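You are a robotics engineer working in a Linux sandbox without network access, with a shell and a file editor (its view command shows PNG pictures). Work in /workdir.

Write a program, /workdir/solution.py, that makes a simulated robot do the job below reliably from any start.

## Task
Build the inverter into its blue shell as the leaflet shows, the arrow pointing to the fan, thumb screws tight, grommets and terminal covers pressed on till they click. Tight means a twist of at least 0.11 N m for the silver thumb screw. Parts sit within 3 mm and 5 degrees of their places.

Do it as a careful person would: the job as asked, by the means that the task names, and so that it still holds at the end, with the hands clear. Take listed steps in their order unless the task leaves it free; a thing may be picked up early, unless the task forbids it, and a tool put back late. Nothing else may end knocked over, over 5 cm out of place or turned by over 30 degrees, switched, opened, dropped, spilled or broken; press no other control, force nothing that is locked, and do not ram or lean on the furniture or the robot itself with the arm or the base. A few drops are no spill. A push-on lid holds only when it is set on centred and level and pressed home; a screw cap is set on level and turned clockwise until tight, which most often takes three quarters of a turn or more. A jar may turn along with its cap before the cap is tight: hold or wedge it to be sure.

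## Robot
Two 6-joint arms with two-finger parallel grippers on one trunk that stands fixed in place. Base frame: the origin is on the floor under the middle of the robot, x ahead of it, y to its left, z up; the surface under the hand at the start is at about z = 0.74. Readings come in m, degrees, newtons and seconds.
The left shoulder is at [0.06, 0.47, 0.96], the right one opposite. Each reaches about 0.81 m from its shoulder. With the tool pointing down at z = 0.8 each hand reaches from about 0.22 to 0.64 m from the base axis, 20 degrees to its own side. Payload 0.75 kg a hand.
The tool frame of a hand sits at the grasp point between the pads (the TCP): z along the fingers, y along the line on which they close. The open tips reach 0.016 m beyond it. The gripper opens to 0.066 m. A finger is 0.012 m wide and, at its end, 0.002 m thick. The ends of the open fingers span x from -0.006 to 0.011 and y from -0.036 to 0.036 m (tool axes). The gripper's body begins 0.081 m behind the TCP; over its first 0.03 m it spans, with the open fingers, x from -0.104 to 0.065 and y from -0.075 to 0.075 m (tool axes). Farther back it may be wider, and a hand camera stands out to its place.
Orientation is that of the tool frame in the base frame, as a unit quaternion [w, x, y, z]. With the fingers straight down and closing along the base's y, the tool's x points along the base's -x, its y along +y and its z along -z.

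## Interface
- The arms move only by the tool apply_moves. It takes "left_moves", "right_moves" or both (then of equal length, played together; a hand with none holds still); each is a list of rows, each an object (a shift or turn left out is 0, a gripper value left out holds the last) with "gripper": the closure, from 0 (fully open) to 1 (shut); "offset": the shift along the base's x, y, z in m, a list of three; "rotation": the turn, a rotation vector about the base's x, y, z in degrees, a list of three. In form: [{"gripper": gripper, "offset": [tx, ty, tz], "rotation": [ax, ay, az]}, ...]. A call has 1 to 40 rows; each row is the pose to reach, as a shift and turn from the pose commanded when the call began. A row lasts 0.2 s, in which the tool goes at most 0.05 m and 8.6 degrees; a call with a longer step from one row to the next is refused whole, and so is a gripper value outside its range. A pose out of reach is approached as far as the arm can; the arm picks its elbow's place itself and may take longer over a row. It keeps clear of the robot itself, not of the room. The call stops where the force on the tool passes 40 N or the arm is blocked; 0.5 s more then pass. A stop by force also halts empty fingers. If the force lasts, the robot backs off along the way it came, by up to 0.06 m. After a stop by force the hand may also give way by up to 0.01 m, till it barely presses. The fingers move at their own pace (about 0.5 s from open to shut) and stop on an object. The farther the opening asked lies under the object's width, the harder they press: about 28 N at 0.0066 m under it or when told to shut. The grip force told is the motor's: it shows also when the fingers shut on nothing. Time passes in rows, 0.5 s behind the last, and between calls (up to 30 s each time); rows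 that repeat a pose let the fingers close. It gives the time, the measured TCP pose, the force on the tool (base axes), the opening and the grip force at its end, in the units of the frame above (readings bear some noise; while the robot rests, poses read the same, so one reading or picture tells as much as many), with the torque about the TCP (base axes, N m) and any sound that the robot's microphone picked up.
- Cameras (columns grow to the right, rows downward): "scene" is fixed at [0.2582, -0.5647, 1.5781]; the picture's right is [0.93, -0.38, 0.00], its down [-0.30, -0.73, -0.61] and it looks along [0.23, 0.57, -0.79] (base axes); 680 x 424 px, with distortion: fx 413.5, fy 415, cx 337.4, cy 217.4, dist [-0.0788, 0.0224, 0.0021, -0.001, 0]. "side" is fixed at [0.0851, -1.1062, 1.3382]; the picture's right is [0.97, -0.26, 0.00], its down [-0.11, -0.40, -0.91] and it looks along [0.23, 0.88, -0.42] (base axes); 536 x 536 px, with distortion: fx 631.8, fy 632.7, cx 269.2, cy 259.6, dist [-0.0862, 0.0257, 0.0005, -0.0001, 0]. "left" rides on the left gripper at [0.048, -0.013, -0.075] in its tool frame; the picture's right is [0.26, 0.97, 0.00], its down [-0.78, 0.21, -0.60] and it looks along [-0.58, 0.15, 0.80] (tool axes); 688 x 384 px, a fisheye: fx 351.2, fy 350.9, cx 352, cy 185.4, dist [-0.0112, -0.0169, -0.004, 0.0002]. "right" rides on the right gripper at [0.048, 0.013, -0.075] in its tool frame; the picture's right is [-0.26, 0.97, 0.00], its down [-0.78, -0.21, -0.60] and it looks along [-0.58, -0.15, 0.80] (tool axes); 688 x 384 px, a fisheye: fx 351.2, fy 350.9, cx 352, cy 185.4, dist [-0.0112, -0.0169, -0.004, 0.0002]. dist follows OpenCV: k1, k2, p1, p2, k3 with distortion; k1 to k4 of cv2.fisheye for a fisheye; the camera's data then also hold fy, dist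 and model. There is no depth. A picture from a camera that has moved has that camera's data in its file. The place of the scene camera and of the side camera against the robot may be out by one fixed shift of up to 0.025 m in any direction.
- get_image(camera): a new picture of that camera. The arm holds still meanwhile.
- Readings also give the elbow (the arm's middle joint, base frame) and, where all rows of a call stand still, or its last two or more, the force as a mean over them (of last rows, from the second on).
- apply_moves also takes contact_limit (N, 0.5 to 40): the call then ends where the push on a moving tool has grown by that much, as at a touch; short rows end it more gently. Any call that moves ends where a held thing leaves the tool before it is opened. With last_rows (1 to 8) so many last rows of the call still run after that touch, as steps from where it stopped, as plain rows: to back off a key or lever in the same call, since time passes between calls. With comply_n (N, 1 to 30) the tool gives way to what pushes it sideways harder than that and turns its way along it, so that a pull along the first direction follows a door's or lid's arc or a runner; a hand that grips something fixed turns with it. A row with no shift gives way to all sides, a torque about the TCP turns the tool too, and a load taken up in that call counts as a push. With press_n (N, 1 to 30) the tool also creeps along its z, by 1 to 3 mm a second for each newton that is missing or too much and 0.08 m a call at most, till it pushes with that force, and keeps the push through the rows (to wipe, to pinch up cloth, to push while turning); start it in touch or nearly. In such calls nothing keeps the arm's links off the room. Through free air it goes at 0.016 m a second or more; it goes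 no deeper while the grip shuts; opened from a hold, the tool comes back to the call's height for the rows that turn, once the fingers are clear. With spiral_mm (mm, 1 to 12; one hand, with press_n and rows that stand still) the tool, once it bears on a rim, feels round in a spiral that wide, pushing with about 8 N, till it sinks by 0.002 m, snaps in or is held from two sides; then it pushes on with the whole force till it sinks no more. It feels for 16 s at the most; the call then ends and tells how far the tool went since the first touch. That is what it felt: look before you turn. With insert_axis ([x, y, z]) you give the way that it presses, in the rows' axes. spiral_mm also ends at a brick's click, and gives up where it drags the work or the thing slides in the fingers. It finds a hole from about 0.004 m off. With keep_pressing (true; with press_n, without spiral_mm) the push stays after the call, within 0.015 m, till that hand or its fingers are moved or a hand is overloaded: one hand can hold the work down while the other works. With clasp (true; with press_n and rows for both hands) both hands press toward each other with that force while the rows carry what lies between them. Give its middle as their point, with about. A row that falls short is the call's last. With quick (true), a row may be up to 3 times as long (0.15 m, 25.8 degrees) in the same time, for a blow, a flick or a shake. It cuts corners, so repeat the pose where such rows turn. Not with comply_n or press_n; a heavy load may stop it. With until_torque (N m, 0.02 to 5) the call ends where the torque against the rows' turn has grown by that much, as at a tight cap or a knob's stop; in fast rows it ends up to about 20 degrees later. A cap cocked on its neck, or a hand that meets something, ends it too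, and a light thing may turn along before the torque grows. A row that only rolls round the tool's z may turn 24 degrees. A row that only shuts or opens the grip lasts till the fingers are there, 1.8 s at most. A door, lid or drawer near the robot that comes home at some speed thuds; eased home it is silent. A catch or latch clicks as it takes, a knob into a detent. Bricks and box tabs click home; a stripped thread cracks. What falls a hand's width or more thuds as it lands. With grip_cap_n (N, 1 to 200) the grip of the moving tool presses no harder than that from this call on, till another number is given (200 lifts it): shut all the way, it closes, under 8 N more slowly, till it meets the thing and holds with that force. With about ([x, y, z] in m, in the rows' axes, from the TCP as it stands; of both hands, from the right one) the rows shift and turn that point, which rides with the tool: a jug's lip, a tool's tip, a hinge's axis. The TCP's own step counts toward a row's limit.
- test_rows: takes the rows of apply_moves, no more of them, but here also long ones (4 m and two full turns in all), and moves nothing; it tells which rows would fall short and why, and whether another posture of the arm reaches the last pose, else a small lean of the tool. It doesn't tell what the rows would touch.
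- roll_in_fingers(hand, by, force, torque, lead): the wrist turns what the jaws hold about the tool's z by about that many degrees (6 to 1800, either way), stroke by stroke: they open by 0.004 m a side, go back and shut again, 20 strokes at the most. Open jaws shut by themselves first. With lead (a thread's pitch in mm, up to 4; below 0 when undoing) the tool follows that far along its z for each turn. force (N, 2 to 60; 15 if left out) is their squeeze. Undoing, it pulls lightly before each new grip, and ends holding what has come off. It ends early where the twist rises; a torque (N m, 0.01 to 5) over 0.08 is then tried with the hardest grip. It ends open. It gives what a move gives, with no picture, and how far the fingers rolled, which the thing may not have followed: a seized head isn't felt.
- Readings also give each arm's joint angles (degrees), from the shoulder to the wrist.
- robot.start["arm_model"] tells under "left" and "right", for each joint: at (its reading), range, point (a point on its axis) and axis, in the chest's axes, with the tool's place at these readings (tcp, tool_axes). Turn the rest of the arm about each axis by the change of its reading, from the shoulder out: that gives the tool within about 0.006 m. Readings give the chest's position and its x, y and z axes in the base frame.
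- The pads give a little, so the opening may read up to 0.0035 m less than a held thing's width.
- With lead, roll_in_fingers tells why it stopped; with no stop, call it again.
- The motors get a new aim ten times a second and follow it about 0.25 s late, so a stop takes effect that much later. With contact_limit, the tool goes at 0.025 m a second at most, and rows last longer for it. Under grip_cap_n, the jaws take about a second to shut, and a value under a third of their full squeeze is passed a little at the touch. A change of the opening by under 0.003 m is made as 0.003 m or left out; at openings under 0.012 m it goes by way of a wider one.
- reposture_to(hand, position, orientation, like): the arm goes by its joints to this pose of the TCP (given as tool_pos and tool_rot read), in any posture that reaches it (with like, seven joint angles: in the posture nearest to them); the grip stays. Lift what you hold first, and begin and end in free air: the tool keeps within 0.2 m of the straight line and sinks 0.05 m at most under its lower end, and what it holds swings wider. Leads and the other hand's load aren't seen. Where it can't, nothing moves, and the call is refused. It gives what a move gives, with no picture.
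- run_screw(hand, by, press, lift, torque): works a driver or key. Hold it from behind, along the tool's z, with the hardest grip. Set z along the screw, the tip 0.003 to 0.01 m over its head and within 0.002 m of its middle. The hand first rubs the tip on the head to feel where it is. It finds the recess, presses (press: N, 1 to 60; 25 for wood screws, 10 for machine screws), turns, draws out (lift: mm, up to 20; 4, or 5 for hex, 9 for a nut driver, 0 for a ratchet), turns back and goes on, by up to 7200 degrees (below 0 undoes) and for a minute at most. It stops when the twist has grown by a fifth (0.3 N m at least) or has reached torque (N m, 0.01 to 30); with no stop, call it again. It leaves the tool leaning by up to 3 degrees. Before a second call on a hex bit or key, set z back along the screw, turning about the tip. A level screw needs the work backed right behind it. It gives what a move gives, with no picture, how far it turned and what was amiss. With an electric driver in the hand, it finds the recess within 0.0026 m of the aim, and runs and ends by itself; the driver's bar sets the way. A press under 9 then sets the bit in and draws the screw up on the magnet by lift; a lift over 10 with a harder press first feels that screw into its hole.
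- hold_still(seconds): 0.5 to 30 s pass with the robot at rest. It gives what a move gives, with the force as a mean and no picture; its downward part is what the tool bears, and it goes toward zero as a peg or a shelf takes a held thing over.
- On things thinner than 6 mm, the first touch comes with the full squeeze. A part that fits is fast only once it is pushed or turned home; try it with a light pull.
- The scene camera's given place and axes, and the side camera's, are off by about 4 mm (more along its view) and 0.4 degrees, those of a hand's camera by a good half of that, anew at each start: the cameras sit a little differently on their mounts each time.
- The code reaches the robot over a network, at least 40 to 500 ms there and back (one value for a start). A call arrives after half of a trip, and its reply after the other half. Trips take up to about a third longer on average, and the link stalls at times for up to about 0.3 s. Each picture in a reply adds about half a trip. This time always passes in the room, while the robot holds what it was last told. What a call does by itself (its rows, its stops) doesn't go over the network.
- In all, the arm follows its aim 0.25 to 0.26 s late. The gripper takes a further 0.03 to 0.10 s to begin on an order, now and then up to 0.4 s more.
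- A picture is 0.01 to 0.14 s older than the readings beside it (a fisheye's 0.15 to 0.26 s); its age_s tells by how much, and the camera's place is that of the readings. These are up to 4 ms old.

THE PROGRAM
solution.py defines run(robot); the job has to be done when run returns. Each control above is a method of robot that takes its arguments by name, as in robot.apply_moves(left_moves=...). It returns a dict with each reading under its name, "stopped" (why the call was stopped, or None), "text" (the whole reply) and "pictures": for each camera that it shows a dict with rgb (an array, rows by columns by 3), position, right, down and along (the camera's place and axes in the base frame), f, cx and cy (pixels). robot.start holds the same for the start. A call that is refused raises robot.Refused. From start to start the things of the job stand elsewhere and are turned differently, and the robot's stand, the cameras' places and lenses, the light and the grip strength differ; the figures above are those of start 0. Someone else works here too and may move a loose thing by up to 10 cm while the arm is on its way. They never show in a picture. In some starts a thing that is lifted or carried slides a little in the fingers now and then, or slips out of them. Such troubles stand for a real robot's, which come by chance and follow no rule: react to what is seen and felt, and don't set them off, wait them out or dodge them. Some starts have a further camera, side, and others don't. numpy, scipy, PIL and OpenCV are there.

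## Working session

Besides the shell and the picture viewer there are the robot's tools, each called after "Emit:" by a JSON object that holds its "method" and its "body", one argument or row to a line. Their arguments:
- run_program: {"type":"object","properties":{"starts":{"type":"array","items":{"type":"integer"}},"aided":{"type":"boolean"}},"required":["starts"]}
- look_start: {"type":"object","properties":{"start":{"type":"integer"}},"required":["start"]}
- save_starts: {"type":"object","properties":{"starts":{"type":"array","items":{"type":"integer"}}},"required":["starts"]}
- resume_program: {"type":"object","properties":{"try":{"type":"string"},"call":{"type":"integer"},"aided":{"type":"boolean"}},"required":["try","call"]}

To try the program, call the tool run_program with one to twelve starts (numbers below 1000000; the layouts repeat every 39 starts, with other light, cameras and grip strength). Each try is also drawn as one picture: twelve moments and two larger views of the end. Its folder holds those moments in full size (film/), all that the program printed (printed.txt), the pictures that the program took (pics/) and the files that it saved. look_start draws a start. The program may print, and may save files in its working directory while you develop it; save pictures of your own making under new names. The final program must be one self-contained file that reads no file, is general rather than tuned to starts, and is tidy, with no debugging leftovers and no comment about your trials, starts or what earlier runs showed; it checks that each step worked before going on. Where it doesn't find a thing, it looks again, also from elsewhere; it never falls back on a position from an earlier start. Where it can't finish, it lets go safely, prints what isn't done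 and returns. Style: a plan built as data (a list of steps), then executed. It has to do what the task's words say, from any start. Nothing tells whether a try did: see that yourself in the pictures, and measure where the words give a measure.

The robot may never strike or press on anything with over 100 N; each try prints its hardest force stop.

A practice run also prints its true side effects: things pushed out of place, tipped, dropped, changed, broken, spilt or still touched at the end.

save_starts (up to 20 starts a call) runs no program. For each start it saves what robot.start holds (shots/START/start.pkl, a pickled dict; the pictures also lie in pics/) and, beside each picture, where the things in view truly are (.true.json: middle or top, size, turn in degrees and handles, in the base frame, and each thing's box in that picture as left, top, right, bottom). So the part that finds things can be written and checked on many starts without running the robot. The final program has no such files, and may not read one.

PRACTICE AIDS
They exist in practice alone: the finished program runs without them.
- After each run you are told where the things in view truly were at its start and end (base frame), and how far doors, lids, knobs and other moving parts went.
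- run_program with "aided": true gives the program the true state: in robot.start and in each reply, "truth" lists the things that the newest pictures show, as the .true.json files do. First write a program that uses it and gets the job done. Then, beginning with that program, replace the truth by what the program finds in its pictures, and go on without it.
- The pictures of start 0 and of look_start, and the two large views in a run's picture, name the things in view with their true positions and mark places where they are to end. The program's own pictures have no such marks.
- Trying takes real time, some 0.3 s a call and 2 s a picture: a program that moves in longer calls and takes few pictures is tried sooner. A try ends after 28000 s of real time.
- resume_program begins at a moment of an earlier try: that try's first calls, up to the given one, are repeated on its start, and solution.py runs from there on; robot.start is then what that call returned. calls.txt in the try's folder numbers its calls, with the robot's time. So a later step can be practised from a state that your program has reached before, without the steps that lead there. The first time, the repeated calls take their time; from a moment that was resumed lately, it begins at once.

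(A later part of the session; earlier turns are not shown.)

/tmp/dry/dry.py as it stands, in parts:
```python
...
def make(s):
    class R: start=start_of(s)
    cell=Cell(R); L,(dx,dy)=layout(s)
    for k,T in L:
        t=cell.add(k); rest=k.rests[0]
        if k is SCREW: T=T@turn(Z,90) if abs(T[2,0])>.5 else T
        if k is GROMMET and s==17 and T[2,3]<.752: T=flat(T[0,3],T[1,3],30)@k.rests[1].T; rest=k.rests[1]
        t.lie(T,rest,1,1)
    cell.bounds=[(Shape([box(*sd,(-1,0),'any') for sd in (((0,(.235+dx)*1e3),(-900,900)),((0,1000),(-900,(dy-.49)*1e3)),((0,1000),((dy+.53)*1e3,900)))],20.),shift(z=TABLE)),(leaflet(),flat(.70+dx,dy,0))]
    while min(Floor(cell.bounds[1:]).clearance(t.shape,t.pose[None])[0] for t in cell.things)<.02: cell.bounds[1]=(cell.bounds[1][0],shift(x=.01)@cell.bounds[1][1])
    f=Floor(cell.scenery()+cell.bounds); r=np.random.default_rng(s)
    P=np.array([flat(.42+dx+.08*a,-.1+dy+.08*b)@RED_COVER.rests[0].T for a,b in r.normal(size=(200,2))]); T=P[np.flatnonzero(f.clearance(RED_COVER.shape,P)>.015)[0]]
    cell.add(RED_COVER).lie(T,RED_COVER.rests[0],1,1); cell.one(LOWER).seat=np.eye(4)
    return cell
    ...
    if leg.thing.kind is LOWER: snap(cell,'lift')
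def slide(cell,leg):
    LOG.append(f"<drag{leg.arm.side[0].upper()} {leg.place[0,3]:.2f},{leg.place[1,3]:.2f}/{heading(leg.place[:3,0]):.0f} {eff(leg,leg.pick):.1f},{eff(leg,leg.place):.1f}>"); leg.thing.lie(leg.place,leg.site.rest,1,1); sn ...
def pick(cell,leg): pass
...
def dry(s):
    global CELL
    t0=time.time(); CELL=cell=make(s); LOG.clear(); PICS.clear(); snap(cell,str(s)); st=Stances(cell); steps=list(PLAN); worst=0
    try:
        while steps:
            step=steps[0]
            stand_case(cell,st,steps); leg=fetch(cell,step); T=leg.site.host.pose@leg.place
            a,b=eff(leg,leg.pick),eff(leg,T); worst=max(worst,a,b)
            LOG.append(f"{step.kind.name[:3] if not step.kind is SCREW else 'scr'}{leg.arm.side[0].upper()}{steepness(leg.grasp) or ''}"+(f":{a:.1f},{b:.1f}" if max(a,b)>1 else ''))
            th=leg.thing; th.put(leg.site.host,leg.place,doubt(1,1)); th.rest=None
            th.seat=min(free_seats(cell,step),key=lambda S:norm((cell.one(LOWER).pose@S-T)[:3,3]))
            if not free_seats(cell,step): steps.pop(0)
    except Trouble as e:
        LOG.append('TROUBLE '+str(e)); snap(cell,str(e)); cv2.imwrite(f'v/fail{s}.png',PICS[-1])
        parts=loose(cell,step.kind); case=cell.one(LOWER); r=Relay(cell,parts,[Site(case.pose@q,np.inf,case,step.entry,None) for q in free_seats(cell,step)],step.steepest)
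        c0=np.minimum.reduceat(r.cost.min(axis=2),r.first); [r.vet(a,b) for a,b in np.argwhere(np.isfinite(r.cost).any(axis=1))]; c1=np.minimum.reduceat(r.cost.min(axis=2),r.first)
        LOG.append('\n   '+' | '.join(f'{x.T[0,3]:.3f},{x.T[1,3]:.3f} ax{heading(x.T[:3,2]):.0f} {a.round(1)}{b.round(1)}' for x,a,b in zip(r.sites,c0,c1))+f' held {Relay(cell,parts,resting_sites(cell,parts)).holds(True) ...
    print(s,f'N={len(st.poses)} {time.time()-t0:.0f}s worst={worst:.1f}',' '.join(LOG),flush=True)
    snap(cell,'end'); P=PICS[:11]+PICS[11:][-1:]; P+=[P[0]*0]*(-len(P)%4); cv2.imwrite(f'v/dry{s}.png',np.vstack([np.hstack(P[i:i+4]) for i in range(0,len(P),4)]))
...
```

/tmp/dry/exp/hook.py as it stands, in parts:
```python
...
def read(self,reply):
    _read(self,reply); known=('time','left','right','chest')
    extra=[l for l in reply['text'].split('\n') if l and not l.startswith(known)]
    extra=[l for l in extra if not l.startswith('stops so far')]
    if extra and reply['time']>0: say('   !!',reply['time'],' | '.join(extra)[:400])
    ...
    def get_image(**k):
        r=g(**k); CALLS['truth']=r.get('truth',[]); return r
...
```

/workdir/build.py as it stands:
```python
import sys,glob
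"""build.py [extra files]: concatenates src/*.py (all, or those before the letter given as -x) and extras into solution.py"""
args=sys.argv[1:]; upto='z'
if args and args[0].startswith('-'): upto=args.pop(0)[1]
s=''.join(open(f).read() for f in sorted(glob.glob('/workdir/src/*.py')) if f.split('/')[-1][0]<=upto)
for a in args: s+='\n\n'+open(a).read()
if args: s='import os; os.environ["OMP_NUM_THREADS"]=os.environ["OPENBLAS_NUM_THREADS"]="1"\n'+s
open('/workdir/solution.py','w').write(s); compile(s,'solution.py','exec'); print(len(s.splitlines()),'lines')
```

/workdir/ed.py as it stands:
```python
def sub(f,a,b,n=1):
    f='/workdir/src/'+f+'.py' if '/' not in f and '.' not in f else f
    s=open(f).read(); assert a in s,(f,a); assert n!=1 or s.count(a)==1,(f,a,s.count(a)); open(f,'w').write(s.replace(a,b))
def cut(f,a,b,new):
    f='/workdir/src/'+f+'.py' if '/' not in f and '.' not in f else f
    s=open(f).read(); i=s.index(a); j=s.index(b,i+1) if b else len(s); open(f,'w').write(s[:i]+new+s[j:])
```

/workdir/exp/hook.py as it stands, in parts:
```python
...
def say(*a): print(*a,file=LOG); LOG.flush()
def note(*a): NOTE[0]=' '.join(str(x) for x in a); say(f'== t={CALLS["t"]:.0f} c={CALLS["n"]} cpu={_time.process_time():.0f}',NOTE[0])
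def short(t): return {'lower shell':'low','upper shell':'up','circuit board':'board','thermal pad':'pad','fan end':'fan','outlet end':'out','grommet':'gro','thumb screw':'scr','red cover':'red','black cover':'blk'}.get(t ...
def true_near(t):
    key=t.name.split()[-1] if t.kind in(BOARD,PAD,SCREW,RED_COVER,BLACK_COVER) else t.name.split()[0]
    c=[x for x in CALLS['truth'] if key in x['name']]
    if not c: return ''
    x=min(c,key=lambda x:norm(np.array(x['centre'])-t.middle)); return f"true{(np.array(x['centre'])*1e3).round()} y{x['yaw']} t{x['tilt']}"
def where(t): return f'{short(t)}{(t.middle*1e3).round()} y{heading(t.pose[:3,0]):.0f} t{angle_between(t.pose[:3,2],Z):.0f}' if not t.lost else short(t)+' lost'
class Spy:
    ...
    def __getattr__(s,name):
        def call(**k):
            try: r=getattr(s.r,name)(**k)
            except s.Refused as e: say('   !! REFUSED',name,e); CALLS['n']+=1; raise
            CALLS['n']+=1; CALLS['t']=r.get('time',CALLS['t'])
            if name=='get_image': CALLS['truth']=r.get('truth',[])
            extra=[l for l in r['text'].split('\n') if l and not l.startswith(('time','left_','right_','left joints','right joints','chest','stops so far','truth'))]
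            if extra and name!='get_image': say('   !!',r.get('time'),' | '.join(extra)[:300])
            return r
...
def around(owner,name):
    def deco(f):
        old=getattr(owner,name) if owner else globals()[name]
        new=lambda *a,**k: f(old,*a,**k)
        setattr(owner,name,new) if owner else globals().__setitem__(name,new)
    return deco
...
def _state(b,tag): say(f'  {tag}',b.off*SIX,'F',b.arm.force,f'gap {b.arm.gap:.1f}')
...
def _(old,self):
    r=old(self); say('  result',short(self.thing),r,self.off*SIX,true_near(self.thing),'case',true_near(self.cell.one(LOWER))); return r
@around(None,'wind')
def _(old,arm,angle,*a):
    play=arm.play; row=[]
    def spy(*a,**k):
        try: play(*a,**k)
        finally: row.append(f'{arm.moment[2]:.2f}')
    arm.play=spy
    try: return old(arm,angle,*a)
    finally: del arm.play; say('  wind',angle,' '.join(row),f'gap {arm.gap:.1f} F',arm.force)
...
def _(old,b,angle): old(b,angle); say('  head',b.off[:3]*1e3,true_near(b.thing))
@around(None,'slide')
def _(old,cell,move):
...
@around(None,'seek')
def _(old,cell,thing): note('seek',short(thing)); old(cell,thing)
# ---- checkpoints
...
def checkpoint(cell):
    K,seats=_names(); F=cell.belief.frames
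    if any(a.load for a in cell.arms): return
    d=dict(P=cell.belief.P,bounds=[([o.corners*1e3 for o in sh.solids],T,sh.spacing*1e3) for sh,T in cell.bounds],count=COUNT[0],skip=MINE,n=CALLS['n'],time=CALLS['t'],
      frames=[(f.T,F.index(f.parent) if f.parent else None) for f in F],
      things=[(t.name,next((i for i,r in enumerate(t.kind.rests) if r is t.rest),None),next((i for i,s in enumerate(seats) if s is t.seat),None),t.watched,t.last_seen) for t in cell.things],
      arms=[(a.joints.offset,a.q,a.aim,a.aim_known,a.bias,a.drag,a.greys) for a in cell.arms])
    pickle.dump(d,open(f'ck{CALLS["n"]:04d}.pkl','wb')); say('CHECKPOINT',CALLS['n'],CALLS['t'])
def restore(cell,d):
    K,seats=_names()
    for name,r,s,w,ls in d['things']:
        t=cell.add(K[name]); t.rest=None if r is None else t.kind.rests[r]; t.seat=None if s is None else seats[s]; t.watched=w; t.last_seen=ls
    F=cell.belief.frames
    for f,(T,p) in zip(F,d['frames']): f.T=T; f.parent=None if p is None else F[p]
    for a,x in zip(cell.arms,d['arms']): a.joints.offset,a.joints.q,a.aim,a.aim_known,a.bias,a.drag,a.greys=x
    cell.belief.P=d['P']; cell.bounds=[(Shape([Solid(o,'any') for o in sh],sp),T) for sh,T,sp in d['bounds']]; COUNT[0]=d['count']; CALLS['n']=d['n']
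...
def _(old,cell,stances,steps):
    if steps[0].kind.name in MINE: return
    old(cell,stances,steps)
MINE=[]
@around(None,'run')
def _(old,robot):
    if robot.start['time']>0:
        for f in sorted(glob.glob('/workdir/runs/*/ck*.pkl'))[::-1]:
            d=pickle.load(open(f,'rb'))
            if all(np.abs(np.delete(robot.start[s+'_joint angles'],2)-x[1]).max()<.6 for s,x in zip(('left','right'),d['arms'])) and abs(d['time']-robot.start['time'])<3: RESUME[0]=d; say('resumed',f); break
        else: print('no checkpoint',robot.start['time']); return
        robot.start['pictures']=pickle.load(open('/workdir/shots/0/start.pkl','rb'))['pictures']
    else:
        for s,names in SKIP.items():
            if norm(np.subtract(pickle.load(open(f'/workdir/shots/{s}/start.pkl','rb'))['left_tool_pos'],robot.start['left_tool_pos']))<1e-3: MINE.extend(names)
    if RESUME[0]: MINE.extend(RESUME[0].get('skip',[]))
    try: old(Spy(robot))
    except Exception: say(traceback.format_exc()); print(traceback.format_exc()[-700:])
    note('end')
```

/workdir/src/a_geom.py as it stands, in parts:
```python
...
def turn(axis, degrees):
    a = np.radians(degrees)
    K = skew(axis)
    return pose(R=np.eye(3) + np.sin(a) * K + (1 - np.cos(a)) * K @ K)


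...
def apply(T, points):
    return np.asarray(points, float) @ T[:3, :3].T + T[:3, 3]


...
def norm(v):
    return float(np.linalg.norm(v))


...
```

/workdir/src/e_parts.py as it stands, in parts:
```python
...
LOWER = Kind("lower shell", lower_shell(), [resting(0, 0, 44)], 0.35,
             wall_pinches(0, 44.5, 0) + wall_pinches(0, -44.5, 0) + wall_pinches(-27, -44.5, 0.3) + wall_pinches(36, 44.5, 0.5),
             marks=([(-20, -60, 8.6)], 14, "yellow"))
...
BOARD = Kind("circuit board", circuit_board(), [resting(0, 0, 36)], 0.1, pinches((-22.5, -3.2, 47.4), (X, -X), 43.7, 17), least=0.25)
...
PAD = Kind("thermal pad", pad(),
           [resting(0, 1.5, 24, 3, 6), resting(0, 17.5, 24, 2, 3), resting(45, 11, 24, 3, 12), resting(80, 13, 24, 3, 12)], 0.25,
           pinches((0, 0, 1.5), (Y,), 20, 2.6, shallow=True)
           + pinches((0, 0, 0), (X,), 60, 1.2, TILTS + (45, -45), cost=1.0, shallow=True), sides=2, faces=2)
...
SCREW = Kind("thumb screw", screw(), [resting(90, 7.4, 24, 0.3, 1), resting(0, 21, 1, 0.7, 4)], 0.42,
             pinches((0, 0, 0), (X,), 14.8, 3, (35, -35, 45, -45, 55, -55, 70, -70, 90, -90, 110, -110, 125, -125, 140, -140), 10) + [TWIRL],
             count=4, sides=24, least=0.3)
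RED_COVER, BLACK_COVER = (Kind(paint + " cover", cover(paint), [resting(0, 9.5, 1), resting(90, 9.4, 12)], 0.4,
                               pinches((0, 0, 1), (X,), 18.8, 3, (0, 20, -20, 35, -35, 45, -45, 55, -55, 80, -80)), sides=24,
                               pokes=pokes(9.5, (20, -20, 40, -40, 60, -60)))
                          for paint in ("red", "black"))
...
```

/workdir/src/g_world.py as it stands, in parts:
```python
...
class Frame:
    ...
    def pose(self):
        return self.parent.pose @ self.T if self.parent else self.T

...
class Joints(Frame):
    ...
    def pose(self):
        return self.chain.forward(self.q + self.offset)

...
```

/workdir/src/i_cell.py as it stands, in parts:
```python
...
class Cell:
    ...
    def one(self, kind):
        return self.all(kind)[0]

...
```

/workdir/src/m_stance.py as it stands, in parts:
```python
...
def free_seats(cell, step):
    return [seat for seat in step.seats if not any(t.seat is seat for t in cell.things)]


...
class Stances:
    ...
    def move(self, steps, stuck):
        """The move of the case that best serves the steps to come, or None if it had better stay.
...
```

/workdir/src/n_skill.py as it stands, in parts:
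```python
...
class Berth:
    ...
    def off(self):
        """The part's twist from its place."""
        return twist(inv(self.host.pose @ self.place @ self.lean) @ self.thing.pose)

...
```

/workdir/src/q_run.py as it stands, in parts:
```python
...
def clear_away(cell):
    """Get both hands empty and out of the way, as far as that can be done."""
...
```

```bash
cd /workdir && cat > /tmp/e.py <<'EOF'
from ed import *
H='exp/hook.py'
sub(H,'t.watched,t.last_seen)','t.watched,t.haunts)'); sub(H,'t.last_seen=ls','t.haunts=ls')
cut(H,"@around(None,'wind')","@around(None,'slide')",'''@around(None,'wind')
def _(old,arm,angle,*a):
    r=old(arm,angle,*a); say(f'  wind {angle:.0f}',' '.join(f'{x:.3f}' for x in r),f'gap {arm.gap:.1f} F',arm.force); return r
@around(None,'take_head')
def _(old,b,angle): r=old(b,angle); say('  head',b.off[:3]*1e3,true_off(b.thing)); return r
@around(Berth,'rub')
def _(old,self,*a): h=self.off[2]*1e3; old(self,*a); _state(self,f'rub {a[0]} from {h:.1f}')
''')
sub(H,"note('seek',short(thing)); old(cell,thing)","note('seek',short(thing)); r=old(cell,thing); say('  sought',where(thing),true_near(thing)); return r")
sub(H,"def where(t)",'''def true_off(t):
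    key=t.name.split()[-1] if t.kind in(BOARD,PAD,SCREW,RED_COVER,BLACK_COVER) else t.name.split()[0]
    c=[x for x in CALLS['truth'] if key in x['name']]; L=[x for x in CALLS['truth'] if 'lower' in x['name']]
    if not c or not L or t.seat is None: return true_near(t)
    x=min(c,key=lambda x:norm(np.array(x['centre'])-t.middle)); L=L[0]
    d=apply(turn(Z,-L['yaw']),np.subtract(x['centre'],L['centre']))+LOWER.shape.middle-apply(t.seat,t.shape.middle)
    return f"TRUEOFF{d*1e3} y{(x['yaw']-L['yaw']+45)%90-45:.0f} t{x['tilt']}"
def where(t)''')
sub(H,"true_near(self.thing),'case',true_near(self.cell.one(LOWER))); return r","true_off(self.thing)); return r")
sub(H,'''    if steps[0].kind.name in MINE: return
    old(cell,stances,steps)
''','''    name=steps[0].kind.name
    if name in MINE: return
    if name+'/2' in MINE: steps[0].seats=steps[0].seats[1:3]; steps[0].__dict__.pop('fitting',None)
    TROUBLES[0]=0
    try: old(cell,stances,steps)
    except (Trouble,Enough,cell.robot.Refused) as e: print('FAILED',name,e); say('FAILED',name,e); TROUBLES[0]=-9; clear_away(cell)
    say('STEP',name,f'{CALLS["t"]:.0f}')
class Enough(Exception): pass
TROUBLES=[0]
@around(None,'clear_away')
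def _(old,cell):
    TROUBLES[0]+=1
    if TROUBLES[0]>5 and sys._getframe(2).f_code.co_name=='carry_out': raise Enough('enough')
    old(cell)
_print=print
def print(*a):
    if not a[0].startswith(('Done','Trying')): _print(*a)
''')
sub(H,'''            CALLS['n']+=1; CALLS['t']=r.get('time',CALLS['t'])
''','''            CALLS['n']+=1; CALLS['t']=r.get('time',CALLS['t'])
            if CALLS['t']>LIMIT: raise SystemError('time limit')
''')
sub(H,'MINE=[]\n','MINE=[]; LIMIT=4600\n')
sub(H,'''    try: old(Spy(robot))
''','''    try:
        old(Spy(robot)); CALLS['truth']=robot.get_image(camera='scene').get('truth',[])
        for t in CELL[0].things:
            if t.seat is not None: say('FINAL',short(t),true_off(t))
''')
sub(H,"note('end')","import resource; note('end rss',resource.getrusage(0).ru_maxrss//1024)")
sub('dry.py','def slide(cell,leg):\n','def slide(cell,move):\n    leg=move.leg\n')
sub('dry.py',"; cell.one(LOWER).seat=np.eye(4)","")
sub('dry.py',"th.seat=min(free_seats(cell,step),key=lambda S:norm((cell.one(LOWER).pose@S-T)[:3,3]))","th.seat=leg.site.seat")
sub('dry.py',"print(s,f'N=","import resource; print(s,resource.getrusage(0).ru_maxrss//1024,f'N=")
EOF
PYTHONPATH=. python /tmp/e.py && python build.py && head -12 dev.py && time ./dr.sh 3 9 0 5 8 12
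```

```text
2597 lines
import os; os.environ["OMP_NUM_THREADS"]=os.environ["OPENBLAS_NUM_THREADS"]="1"
import pickle,glob,json,os,sys,time
for _f in sorted(glob.glob('/workdir/src/*.py')): exec(compile(open(_f).read(),_f,'exec'))
from mont import montage
np.set_printoptions(linewidth=200,precision=2,suppress=True)
def load(run,name='log'): return pickle.load(open(glob.glob(f'/workdir/runs/{run}*/{name}.pkl')[0],'rb'))
def overlay(view,items,scale=2,crop=None,gamma=0.75):
    im=(255*(view.rgb[:,:,::-1]/255.)**gamma).astype(np.uint8)
    im=cv2.resize(im,None,fx=scale,fy=scale,interpolation=cv2.INTER_CUBIC)
    cols=[(0,0,255),(0,255,0),(255,0,255),(0,255,255),(255,255,0)]
    for k,(shape,T) in enumerate(items):
        Tc=inv(view.T)@T
5 205 35s worst=0.8 groL groL [sheL/-150] groL [covR] [sheL/90] groR linL cirL15 [padL] theL fanR [scrR] <dragL 0.43,-0.04/105> outR20 uppR15 SR SR [scrR] SL TROUBLE  the thumb screw 
   0.332,0.098 ax-96 [0.  0.2][inf inf] | 0.440,0.067 ax0 [ 0. inf][0.1 inf] held [inf inf]
3 201 36s worst=1.4 groL groR [sheR/90] groL:1.4,0.0 [groR] groL linL cirL15 theL fanR [covR] <dragL 0.44,-0.04/105> outR20:0.6,1.2 uppR15 SR [scrR] SR [scrR] SL [scrL] SL redR45 blaR45
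8 210 39s worst=1.1 [scrR] groR groL [sheL/15] groL groL linL [sheL/-75] cirL15 theL15 fanR40:1.0,1.1 outR uppR15 SR [scrR] SL [scrR] SL [scrL] SR:0.0,1.1 <dragL 0.47,0.04/0> redR45 blaR45
9 282 50s worst=1.1 [scrR] groR groL [groR] groR [sheR/75] [groR] groR linL cirL15 theL15 fanR <dragL 0.39,-0.04/105> outR20 uppR SR SR [scrR>strip] SL [scrR*] [scrR] [scrR>strip] SL redR35:0.6,1.1 blaR45
0 282 28s worst=0.7 groL groL [sheL/-150] groR groL linL [sheL/-30] cirL theL fanR30 <dragL 0.43,0.06/-105> outR uppR30 SR SR SL SL [covR] redL45 [covR] blaL45
12 277 57s worst=1.5 [scrL] [scrL] groR groR [groL] groL [sheR/105] [groR] groR linL cirL30:0.3,1.5 [padL] theL15 fanR20 outR20 uppR SR [scrL] SR [scrL] [scrR] [scrR>strip] SL [scrL] [scrR] [scrR>strip] SL redR35:0.4,1.1 blaR45
real	2m11.400s
user	4m0.669s
sys	0m2.528s
```

```bash
cd /workdir && cp -r src old/src_ctx9a && echo "{s:['grommet','liner','circuit board','thermal pad','thumb screw/2'] for s in (2,6,21)}|{s:['grommet'] for s in (9,1)}" > exp/skip.txt && python build.py exp/hook.py && python -c "import ast;ast.parse(open('solution.py').read())" && (nohup nice -n 19 python dry.py $(seq 0 38) > v/dryall.txt 2>&1 &)
```

```text
2794 lines
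```

Emit:
{"method": "run_program", "body": {
  "starts": [3,9,0,8,12,1,2,6,21],
  "aided": true
}}

```text
start 3: the program crashed; ended at 6 s after 4 calls; force stops 0; side effects: none; picture: runs/034_start3/film.png
truly, at the start (base frame, m): blue lower shell middle [0.501, 0.026, 0.769], turned 30.0 degrees; pale green insulating liner middle [0.475, 0.295, 0.758], turned -90.0 degrees; tested circuit board middle [0.325, 0.265, 0.764], turned -176.0 degrees; pink thermal pad middle [0.559, 0.298, 0.758], turned -78.0 degrees; blue finned upper shell middle [0.356, -0.426, 0.761], turned 63.0 degrees; black fan end middle [0.52, -0.199, 0.771], turned 180.0 degrees; black outlet end middle [0.52, -0.27, 0.77], turned 0.0 degrees; black rubber grommet middle [0.323, -0.156, 0.749], turned -159.0 degrees; silver thumb screw middle [0.588, 0.191, 0.747], turned -175.0 degrees; black rubber grommet middle [0.6, 0.237, 0.749], turned -117.0 degrees; silver thumb screw middle [0.328, -0.22, 0.747], turned 125.0 degrees; black rubber grommet middle [0.397, -0.202, 0.749], turned -3.0 degrees; silver thumb screw middle [0.604, -0.15, 0.747], turned 39.0 degrees; black rubber grommet middle [0.516, 0.181, 0.749], turned -179.0 degrees; silver thumb screw middle [0.364, -0.127, 0.747], turned 143.0 degrees; black terminal cover middle [0.67, -0.285, 0.749], turned 90.0 degrees
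truly, at the end (base frame, m): blue lower shell middle [0.501, 0.026, 0.769], turned 30.0 degrees; pale green insulating liner middle [0.475, 0.295, 0.758], turned -90.0 degrees; tested circuit board middle [0.325, 0.265, 0.764], turned -176.0 degrees; pink thermal pad middle [0.559, 0.298, 0.758], turned -78.0 degrees; blue finned upper shell middle [0.356, -0.426, 0.761], turned 63.0 degrees; black fan end middle [0.52, -0.199, 0.771], turned 180.0 degrees; black outlet end middle [0.52, -0.27, 0.77], turned 0.0 degrees; black rubber grommet middle [0.323, -0.156, 0.749], turned -159.0 degrees; silver thumb screw middle [0.588, 0.191, 0.747], turned -175.0 degrees; black rubber grommet middle [0.6, 0.237, 0.749], turned -117.0 degrees; silver thumb screw middle [0.328, -0.22, 0.747], turned 125.0 degrees; black rubber grommet middle [0.397, -0.202, 0.749], turned -3.0 degrees; silver thumb screw middle [0.604, -0.15, 0.747], turned 39.0 degrees; black rubber grommet middle [0.516, 0.181, 0.749], turned -179.0 degrees; silver thumb screw middle [0.364, -0.127, 0.747], turned 143.0 degrees; black terminal cover middle [0.67, -0.285, 0.749], turned 90.0 degrees
Traceback (most recent call last):
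  File "solution.py", line 2790, in _
    old(Spy(robot)); CALLS['truth']=robot.get_image(camera='scene').get('truth',[])
    ~~~^^^^^^^^^^^^
  File "solution.py", line 2589, in run
    survey(cell)
    ~~~~~~^^^^^^
  File "solution.py", line 2643, in <lambda>
    new=lambda *a,**k: f(old,*a,**k)
                       ~^^^^^^^^^^^^
  File "solution.py", line 2755, in _
    old(cell); note('surveyed',' '.join(where(t) for t in cell.things))
    ~~~^^^^^^
  File "solution.py", line 1609, in survey
    views = tour(cell)
  File "solution.py", line 1531, in tour
    views.append(cell.look_at((x, -y * arm.chain.sense, TABLE), 0.25, arms=[arm]))
                 ~~~~~~~~~~~~^^^^^^^^^^^^^^^^^^^^^^^^^^^^^^^^^^^^^^^^^^^^^^^^^^^^
  File "solution.py", line 1311, in look_at
    return self.observe(arm, *doubted)
           ~~~~~~~~~~~~^^^^^^^^^^^^^^^
  File "solution.py", line 2643, in <lambda>
    new=lambda *a,**k: f(old,*a,**k)
                       ~^^^^^^^^^^^^
  File "solution.py", line 2651, in _
    say(f' o{COUNT[0]} {arm.side[0]} '+' '.join(f'{short(t)}:{f.cover:.2f}/{mv(t):.1f}' for t,f in v.fits.items())+' | '+' '.join(f'{short(t)}:{f.cover:.2f}({f.seen})' for t,f in v.missed.items() if f.seen>12))
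    ~~~^^^^^^^^^^^^^^^^^^^^^^^^^^^^^^^^^^^^^^^^^^^^^^^^^^^^^^^^^^^^^^^^^^^^^^^^^^^^^^^^^^^^^^^^^^^^^^^^^^^^^^^^^^^^^^^^^^^^^^^^^^^^^^^^^^^^^^^^^^^^^^^^^^^^^^^^^^^^^^^^^^^^^^^^^^^^^^^^^^^^^^^^^^^^^^^^^^^^^^^^^^^
  File "solution.py", line 2605, in say
    def say(*a): print(*a,file=LOG); LOG.flush()
                 ~~~~~^^^^^^^^^^^^^
TypeError: print() got an unexpected keyword argument 'file'

During handling of the above exception, another exception occurred:

Traceback (most recent call last):
  File "solution.py", line 2643, in <lambda>
    new=lambda *a,**k: f(old,*a,**k)
                       ~^^^^^^^^^^^^
  File "solution.py", line 2793, in _
    except Exception: say(traceback.format_exc()); print(traceback.format_exc()[-700:])
                      ~~~^^^^^^^^^^^^^^^^^^^^^^^^
  File "solution.py", line 2605, in say
    def say(*a): print(*a,file=LOG); LOG.flush()
                 ~~~~~^^^^^^^^^^^^^
TypeError: print() got an unexpected keyword argument 'file'

start 9: the program crashed; ended at 7 s after 4 calls; force stops 0; side effects: none; picture: runs/034_start9/film.png
truly, at the start (base frame, m): blue lower shell middle [0.41, -0.03, 0.769], turned -90.0 degrees; pale green insulating liner middle [0.425, 0.245, 0.758], turned -90.0 degrees; tested circuit board middle [0.295, 0.281, 0.764], turned 3.0 degrees; pink thermal pad middle [0.51, 0.245, 0.758], turned -90.0 degrees; blue finned upper shell middle [0.302, -0.332, 0.761], turned -84.0 degrees; black fan end middle [0.47, -0.248, 0.771], turned -180.0 degrees; black outlet end middle [0.47, -0.32, 0.77], turned 0.0 degrees; black rubber grommet middle [0.535, -0.065, 0.749], turned 121.0 degrees; silver thumb screw middle [0.367, -0.18, 0.747], turned 47.0 degrees; black rubber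 grommet middle [0.311, 0.13, 0.749], turned 40.0 degrees; silver thumb screw middle [0.23, -0.097, 0.747], turned 158.0 degrees; black rubber grommet middle [0.21, 0.047, 0.749], turned 29.0 degrees; silver thumb screw middle [0.386, -0.227, 0.747], turned -3.0 degrees; black rubber grommet middle [0.305, -0.095, 0.749], turned 112.0 degrees; silver thumb screw middle [0.448, -0.4, 0.747], turned -94.0 degrees; black terminal cover middle [0.665, -0.213, 0.749], turned -140.0 degrees
truly, at the end (base frame, m): blue lower shell middle [0.41, -0.03, 0.769], turned -90.0 degrees; pale green insulating liner middle [0.425, 0.245, 0.758], turned -90.0 degrees; tested circuit board middle [0.295, 0.281, 0.764], turned 3.0 degrees; pink thermal pad middle [0.51, 0.245, 0.758], turned -90.0 degrees; blue finned upper shell middle [0.302, -0.332, 0.761], turned -84.0 degrees; black fan end middle [0.47, -0.248, 0.771], turned -180.0 degrees; black outlet end middle [0.47, -0.32, 0.77], turned 0.0 degrees; black rubber grommet middle [0.535, -0.065, 0.749], turned 121.0 degrees; silver thumb screw middle [0.367, -0.18, 0.747], turned 47.0 degrees; black rubber grommet middle [0.311, 0.13, 0.749], turned 40.0 degrees; silver thumb screw middle [0.23, -0.097, 0.747], turned 158.0 degrees; black rubber grommet middle [0.21, 0.047, 0.749], turned 29.0 degrees; silver thumb screw middle [0.386, -0.227, 0.747], turned -3.0 degrees; black rubber grommet middle [0.305, -0.095, 0.749], turned 112.0 degrees; silver thumb screw middle [0.448, -0.4, 0.747], turned -94.0 degrees; black terminal cover middle [0.665, -0.213, 0.749], turned -140.0 degrees
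Traceback (most recent call last):
  File "solution.py", line 2790, in _
    old(Spy(robot)); CALLS['truth']=robot.get_image(camera='scene').get('truth',[])
    ~~~^^^^^^^^^^^^
  File "solution.py", line 2589, in run
    survey(cell)
    ~~~~~~^^^^^^
  File "solution.py", line 2643, in <lambda>
    new=lambda *a,**k: f(old,*a,**k)
                       ~^^^^^^^^^^^^
  File "solution.py", line 2755, in _
    old(cell); note('surveyed',' '.join(where(t) for t in cell.things))
    ~~~^^^^^^
  File "solution.py", line 1609, in survey
    views = tour(cell)
  File "solution.py", line 1531, in tour
    views.append(cell.look_at((x, -y * arm.chain.sense, TABLE), 0.25, arms=[arm]))
                 ~~~~~~~~~~~~^^^^^^^^^^^^^^^^^^^^^^^^^^^^^^^^^^^^^^^^^^^^^^^^^^^^
  File "solution.py", line 1311, in look_at
    return self.observe(arm, *doubted)
           ~~~~~~~~~~~~^^^^^^^^^^^^^^^
  File "solution.py", line 2643, in <lambda>
    new=lambda *a,**k: f(old,*a,**k)
                       ~^^^^^^^^^^^^
  File "solution.py", line 2651, in _
    say(f' o{COUNT[0]} {arm.side[0]} '+' '.join(f'{short(t)}:{f.cover:.2f}/{mv(t):.1f}' for t,f in v.fits.items())+' | '+' '.join(f'{short(t)}:{f.cover:.2f}({f.seen})' for t,f in v.missed.items() if f.seen>12))
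    ~~~^^^^^^^^^^^^^^^^^^^^^^^^^^^^^^^^^^^^^^^^^^^^^^^^^^^^^^^^^^^^^^^^^^^^^^^^^^^^^^^^^^^^^^^^^^^^^^^^^^^^^^^^^^^^^^^^^^^^^^^^^^^^^^^^^^^^^^^^^^^^^^^^^^^^^^^^^^^^^^^^^^^^^^^^^^^^^^^^^^^^^^^^^^^^^^^^^^^^^^^^^^^
  File "solution.py", line 2605, in say
    def say(*a): print(*a,file=LOG); LOG.flush()
                 ~~~~~^^^^^^^^^^^^^
TypeError: print() got an unexpected keyword argument 'file'

During handling of the above exception, another exception occurred:

Traceback (most recent call last):
  File "solution.py", line 2643, in <lambda>
    new=lambda *a,**k: f(old,*a,**k)
                       ~^^^^^^^^^^^^
  File "solution.py", line 2793, in _
    except Exception: say(traceback.format_exc()); print(traceback.format_exc()[-700:])
                      ~~~^^^^^^^^^^^^^^^^^^^^^^^^
  File "solution.py", line 2605, in say
    def say(*a): print(*a,file=LOG); LOG.flush()
                 ~~~~~^^^^^^^^^^^^^
TypeError: print() got an unexpected keyword argument 'file'

start 0: the program crashed; ended at 7 s after 4 calls; force stops 0; side effects: none; picture: runs/034_start0/film.png
truly, at the start (base frame, m): blue lower shell middle [0.477, 0.053, 0.769], turned -45.0 degrees; pale green insulating liner middle [0.475, 0.295, 0.758], turned -90.0 degrees; tested circuit board middle [0.352, 0.29, 0.764], turned 5.0 degrees; pink thermal pad middle [0.56, 0.295, 0.758], turned -90.0 degrees; blue finned upper shell middle [0.344, -0.252, 0.761], turned -90.0 degrees; black fan end middle [0.52, -0.199, 0.771], turned 180.0 degrees; black outlet end middle [0.52, -0.27, 0.77], turned 0.0 degrees; black rubber grommet middle [0.395, 0.423, 0.749], turned 57.0 degrees; silver thumb screw middle [0.439, -0.211, 0.747], turned -124.0 degrees; black rubber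 grommet middle [0.27, -0.141, 0.749], turned 172.0 degrees; silver thumb screw middle [0.264, -0.187, 0.747], turned -174.0 degrees; black rubber grommet middle [0.273, 0.22, 0.749], turned 153.0 degrees; silver thumb screw middle [0.673, -0.188, 0.747], turned 66.0 degrees; black rubber grommet middle [0.309, 0.071, 0.754], turned 85.0 degrees; silver thumb screw middle [0.598, -0.126, 0.747], turned 60.0 degrees; black terminal cover middle [0.645, -0.267, 0.749], turned -41.0 degrees
truly, at the end (base frame, m): blue lower shell middle [0.477, 0.053, 0.769], turned -45.0 degrees; pale green insulating liner middle [0.475, 0.295, 0.758], turned -90.0 degrees; tested circuit board middle [0.352, 0.29, 0.764], turned 5.0 degrees; pink thermal pad middle [0.56, 0.295, 0.758], turned -90.0 degrees; blue finned upper shell middle [0.344, -0.252, 0.761], turned -90.0 degrees; black fan end middle [0.52, -0.199, 0.771], turned 180.0 degrees; black outlet end middle [0.52, -0.27, 0.77], turned 0.0 degrees; black rubber grommet middle [0.395, 0.423, 0.749], turned 57.0 degrees; silver thumb screw middle [0.439, -0.211, 0.747], turned -124.0 degrees; black rubber grommet middle [0.27, -0.141, 0.749], turned 172.0 degrees; silver thumb screw middle [0.264, -0.187, 0.747], turned -174.0 degrees; black rubber grommet middle [0.273, 0.22, 0.749], turned 153.0 degrees; silver thumb screw middle [0.673, -0.188, 0.747], turned 66.0 degrees; black rubber grommet middle [0.309, 0.071, 0.754], turned 85.0 degrees; silver thumb screw middle [0.598, -0.126, 0.747], turned 60.0 degrees; black terminal cover middle [0.645, -0.267, 0.749], turned -41.0 degrees
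Traceback (most recent call last):
  File "solution.py", line 2790, in _
    old(Spy(robot)); CALLS['truth']=robot.get_image(camera='scene').get('truth',[])
    ~~~^^^^^^^^^^^^
  File "solution.py", line 2589, in run
    survey(cell)
    ~~~~~~^^^^^^
  File "solution.py", line 2643, in <lambda>
    new=lambda *a,**k: f(old,*a,**k)
                       ~^^^^^^^^^^^^
  File "solution.py", line 2755, in _
    old(cell); note('surveyed',' '.join(where(t) for t in cell.things))
    ~~~^^^^^^
  File "solution.py", line 1609, in survey
    views = tour(cell)
  File "solution.py", line 1531, in tour
    views.append(cell.look_at((x, -y * arm.chain.sense, TABLE), 0.25, arms=[arm]))
                 ~~~~~~~~~~~~^^^^^^^^^^^^^^^^^^^^^^^^^^^^^^^^^^^^^^^^^^^^^^^^^^^^
  File "solution.py", line 1311, in look_at
    return self.observe(arm, *doubted)
           ~~~~~~~~~~~~^^^^^^^^^^^^^^^
  File "solution.py", line 2643, in <lambda>
    new=lambda *a,**k: f(old,*a,**k)
                       ~^^^^^^^^^^^^
  File "solution.py", line 2651, in _
    say(f' o{COUNT[0]} {arm.side[0]} '+' '.join(f'{short(t)}:{f.cover:.2f}/{mv(t):.1f}' for t,f in v.fits.items())+' | '+' '.join(f'{short(t)}:{f.cover:.2f}({f.seen})' for t,f in v.missed.items() if f.seen>12))
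    ~~~^^^^^^^^^^^^^^^^^^^^^^^^^^^^^^^^^^^^^^^^^^^^^^^^^^^^^^^^^^^^^^^^^^^^^^^^^^^^^^^^^^^^^^^^^^^^^^^^^^^^^^^^^^^^^^^^^^^^^^^^^^^^^^^^^^^^^^^^^^^^^^^^^^^^^^^^^^^^^^^^^^^^^^^^^^^^^^^^^^^^^^^^^^^^^^^^^^^^^^^^^^^
  File "solution.py", line 2605, in say
    def say(*a): print(*a,file=LOG); LOG.flush()
                 ~~~~~^^^^^^^^^^^^^
TypeError: print() got an unexpected keyword argument 'file'

During handling of the above exception, another exception occurred:

Traceback (most recent call last):
  File "solution.py", line 2643, in <lambda>
    new=lambda *a,**k: f(old,*a,**k)
                       ~^^^^^^^^^^^^
  File "solution.py", line 2793, in _
    except Exception: say(traceback.format_exc()); print(traceback.format_exc()[-700:])
                      ~~~^^^^^^^^^^^^^^^^^^^^^^^^
  File "solution.py", line 2605, in say
    def say(*a): print(*a,file=LOG); LOG.flush()
                 ~~~~~^^^^^^^^^^^^^
TypeError: print() got an unexpected keyword argument 'file'

start 8: the program crashed; ended at 6 s after 4 calls; force stops 0; side effects: none; picture: runs/034_start8/film.png
truly, at the start (base frame, m): blue lower shell middle [0.46, 0.02, 0.769], turned -90.0 degrees; pale green insulating liner middle [0.475, 0.295, 0.758], turned -90.0 degrees; tested circuit board middle [0.36, 0.331, 0.764], turned -172.0 degrees; pink thermal pad middle [0.56, 0.295, 0.758], turned -90.0 degrees; blue finned upper shell middle [0.325, -0.26, 0.761], turned -113.0 degrees; black fan end middle [0.52, -0.199, 0.771], turned 180.0 degrees; black outlet end middle [0.52, -0.27, 0.77], turned 0.0 degrees; black rubber grommet middle [0.272, -0.01, 0.749], turned -24.0 degrees; silver thumb screw middle [0.352, -0.08, 0.747], turned -71.0 degrees; black rubber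 grommet middle [0.454, 0.173, 0.749], turned 124.0 degrees; silver thumb screw middle [0.56, -0.021, 0.747], turned 27.0 degrees; black rubber grommet middle [0.243, 0.244, 0.749], turned 69.0 degrees; silver thumb screw middle [0.448, -0.35, 0.747], turned 26.0 degrees; black rubber grommet middle [0.345, 0.176, 0.749], turned -70.0 degrees; silver thumb screw middle [0.257, 0.167, 0.747], turned -178.0 degrees; black terminal cover middle [0.526, -0.131, 0.749], turned -79.0 degrees
truly, at the end (base frame, m): blue lower shell middle [0.46, 0.02, 0.769], turned -90.0 degrees; pale green insulating liner middle [0.475, 0.295, 0.758], turned -90.0 degrees; tested circuit board middle [0.36, 0.331, 0.764], turned -172.0 degrees; pink thermal pad middle [0.56, 0.295, 0.758], turned -90.0 degrees; blue finned upper shell middle [0.325, -0.26, 0.761], turned -113.0 degrees; black fan end middle [0.52, -0.199, 0.771], turned 180.0 degrees; black outlet end middle [0.52, -0.27, 0.77], turned 0.0 degrees; black rubber grommet middle [0.272, -0.01, 0.749], turned -24.0 degrees; silver thumb screw middle [0.352, -0.08, 0.747], turned -71.0 degrees; black rubber grommet middle [0.454, 0.173, 0.749], turned 124.0 degrees; silver thumb screw middle [0.56, -0.021, 0.747], turned 27.0 degrees; black rubber grommet middle [0.243, 0.244, 0.749], turned 69.0 degrees; silver thumb screw middle [0.448, -0.35, 0.747], turned 26.0 degrees; black rubber grommet middle [0.345, 0.176, 0.749], turned -70.0 degrees; silver thumb screw middle [0.257, 0.167, 0.747], turned -178.0 degrees; black terminal cover middle [0.526, -0.131, 0.749], turned -79.0 degrees
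Traceback (most recent call last):
  File "solution.py", line 2790, in _
    old(Spy(robot)); CALLS['truth']=robot.get_image(camera='scene').get('truth',[])
    ~~~^^^^^^^^^^^^
  File "solution.py", line 2589, in run
    survey(cell)
    ~~~~~~^^^^^^
  File "solution.py", line 2643, in <lambda>
    new=lambda *a,**k: f(old,*a,**k)
                       ~^^^^^^^^^^^^
  File "solution.py", line 2755, in _
    old(cell); note('surveyed',' '.join(where(t) for t in cell.things))
    ~~~^^^^^^
  File "solution.py", line 1609, in survey
    views = tour(cell)
  File "solution.py", line 1531, in tour
    views.append(cell.look_at((x, -y * arm.chain.sense, TABLE), 0.25, arms=[arm]))
                 ~~~~~~~~~~~~^^^^^^^^^^^^^^^^^^^^^^^^^^^^^^^^^^^^^^^^^^^^^^^^^^^^
  File "solution.py", line 1311, in look_at
    return self.observe(arm, *doubted)
           ~~~~~~~~~~~~^^^^^^^^^^^^^^^
  File "solution.py", line 2643, in <lambda>
    new=lambda *a,**k: f(old,*a,**k)
                       ~^^^^^^^^^^^^
  File "solution.py", line 2651, in _
    say(f' o{COUNT[0]} {arm.side[0]} '+' '.join(f'{short(t)}:{f.cover:.2f}/{mv(t):.1f}' for t,f in v.fits.items())+' | '+' '.join(f'{short(t)}:{f.cover:.2f}({f.seen})' for t,f in v.missed.items() if f.seen>12))
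    ~~~^^^^^^^^^^^^^^^^^^^^^^^^^^^^^^^^^^^^^^^^^^^^^^^^^^^^^^^^^^^^^^^^^^^^^^^^^^^^^^^^^^^^^^^^^^^^^^^^^^^^^^^^^^^^^^^^^^^^^^^^^^^^^^^^^^^^^^^^^^^^^^^^^^^^^^^^^^^^^^^^^^^^^^^^^^^^^^^^^^^^^^^^^^^^^^^^^^^^^^^^^^^
  File "solution.py", line 2605, in say
    def say(*a): print(*a,file=LOG); LOG.flush()
                 ~~~~~^^^^^^^^^^^^^
TypeError: print() got an unexpected keyword argument 'file'

During handling of the above exception, another exception occurred:

Traceback (most recent call last):
  File "solution.py", line 2643, in <lambda>
    new=lambda *a,**k: f(old,*a,**k)
                       ~^^^^^^^^^^^^
  File "solution.py", line 2793, in _
    except Exception: say(traceback.format_exc()); print(traceback.format_exc()[-700:])
                      ~~~^^^^^^^^^^^^^^^^^^^^^^^^
  File "solution.py", line 2605, in say
    def say(*a): print(*a,file=LOG); LOG.flush()
                 ~~~~~^^^^^^^^^^^^^
TypeError: print() got an unexpected keyword argument 'file'

start 12: the program crashed; ended at 6 s after 4 calls; force stops 0; side effects: none; picture: runs/034_start12/film.png
truly, at the start (base frame, m): blue lower shell middle [0.41, -0.03, 0.769], turned -90.0 degrees; pale green insulating liner middle [0.425, 0.245, 0.758], turned -90.0 degrees; tested circuit board middle [0.27, 0.278, 0.764], turned 16.0 degrees; pink thermal pad middle [0.496, 0.244, 0.752], turned -94.0 degrees; blue finned upper shell middle [0.28, -0.358, 0.761], turned 101.0 degrees; black fan end middle [0.47, -0.249, 0.771], turned 180.0 degrees; black outlet end middle [0.47, -0.32, 0.77], turned 0.0 degrees; black rubber grommet middle [0.577, -0.033, 0.749], turned 151.0 degrees; silver thumb screw middle [0.484, 0.118, 0.747], turned -162.0 degrees; black rubber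 grommet middle [0.389, -0.237, 0.749], turned -135.0 degrees; silver thumb screw middle [0.281, 0.123, 0.747], turned -76.0 degrees; black rubber grommet middle [0.521, 0.015, 0.749], turned 97.0 degrees; silver thumb screw middle [0.364, -0.186, 0.747], turned 161.0 degrees; black rubber grommet middle [0.29, -0.044, 0.749], turned 158.0 degrees; silver thumb screw middle [0.521, 0.077, 0.747], turned 161.0 degrees; black terminal cover middle [0.654, -0.255, 0.749], turned -30.0 degrees
truly, at the end (base frame, m): blue lower shell middle [0.41, -0.03, 0.769], turned -90.0 degrees; pale green insulating liner middle [0.425, 0.245, 0.758], turned -90.0 degrees; tested circuit board middle [0.27, 0.278, 0.764], turned 16.0 degrees; pink thermal pad middle [0.496, 0.244, 0.752], turned -94.0 degrees; blue finned upper shell middle [0.28, -0.358, 0.761], turned 101.0 degrees; black fan end middle [0.47, -0.249, 0.771], turned 180.0 degrees; black outlet end middle [0.47, -0.32, 0.77], turned 0.0 degrees; black rubber grommet middle [0.577, -0.033, 0.749], turned 151.0 degrees; silver thumb screw middle [0.484, 0.118, 0.747], turned -162.0 degrees; black rubber grommet middle [0.389, -0.237, 0.749], turned -135.0 degrees; silver thumb screw middle [0.281, 0.123, 0.747], turned -76.0 degrees; black rubber grommet middle [0.521, 0.015, 0.749], turned 97.0 degrees; silver thumb screw middle [0.364, -0.186, 0.747], turned 161.0 degrees; black rubber grommet middle [0.29, -0.044, 0.749], turned 158.0 degrees; silver thumb screw middle [0.521, 0.077, 0.747], turned 161.0 degrees; black terminal cover middle [0.654, -0.255, 0.749], turned -30.0 degrees
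Traceback (most recent call last):
  File "solution.py", line 2790, in _
    old(Spy(robot)); CALLS['truth']=robot.get_image(camera='scene').get('truth',[])
    ~~~^^^^^^^^^^^^
  File "solution.py", line 2589, in run
    survey(cell)
    ~~~~~~^^^^^^
  File "solution.py", line 2643, in <lambda>
    new=lambda *a,**k: f(old,*a,**k)
                       ~^^^^^^^^^^^^
  File "solution.py", line 2755, in _
    old(cell); note('surveyed',' '.join(where(t) for t in cell.things))
    ~~~^^^^^^
  File "solution.py", line 1609, in survey
    views = tour(cell)
  File "solution.py", line 1531, in tour
    views.append(cell.look_at((x, -y * arm.chain.sense, TABLE), 0.25, arms=[arm]))
                 ~~~~~~~~~~~~^^^^^^^^^^^^^^^^^^^^^^^^^^^^^^^^^^^^^^^^^^^^^^^^^^^^
  File "solution.py", line 1311, in look_at
    return self.observe(arm, *doubted)
           ~~~~~~~~~~~~^^^^^^^^^^^^^^^
  File "solution.py", line 2643, in <lambda>
    new=lambda *a,**k: f(old,*a,**k)
                       ~^^^^^^^^^^^^
  File "solution.py", line 2651, in _
    say(f' o{COUNT[0]} {arm.side[0]} '+' '.join(f'{short(t)}:{f.cover:.2f}/{mv(t):.1f}' for t,f in v.fits.items())+' | '+' '.join(f'{short(t)}:{f.cover:.2f}({f.seen})' for t,f in v.missed.items() if f.seen>12))
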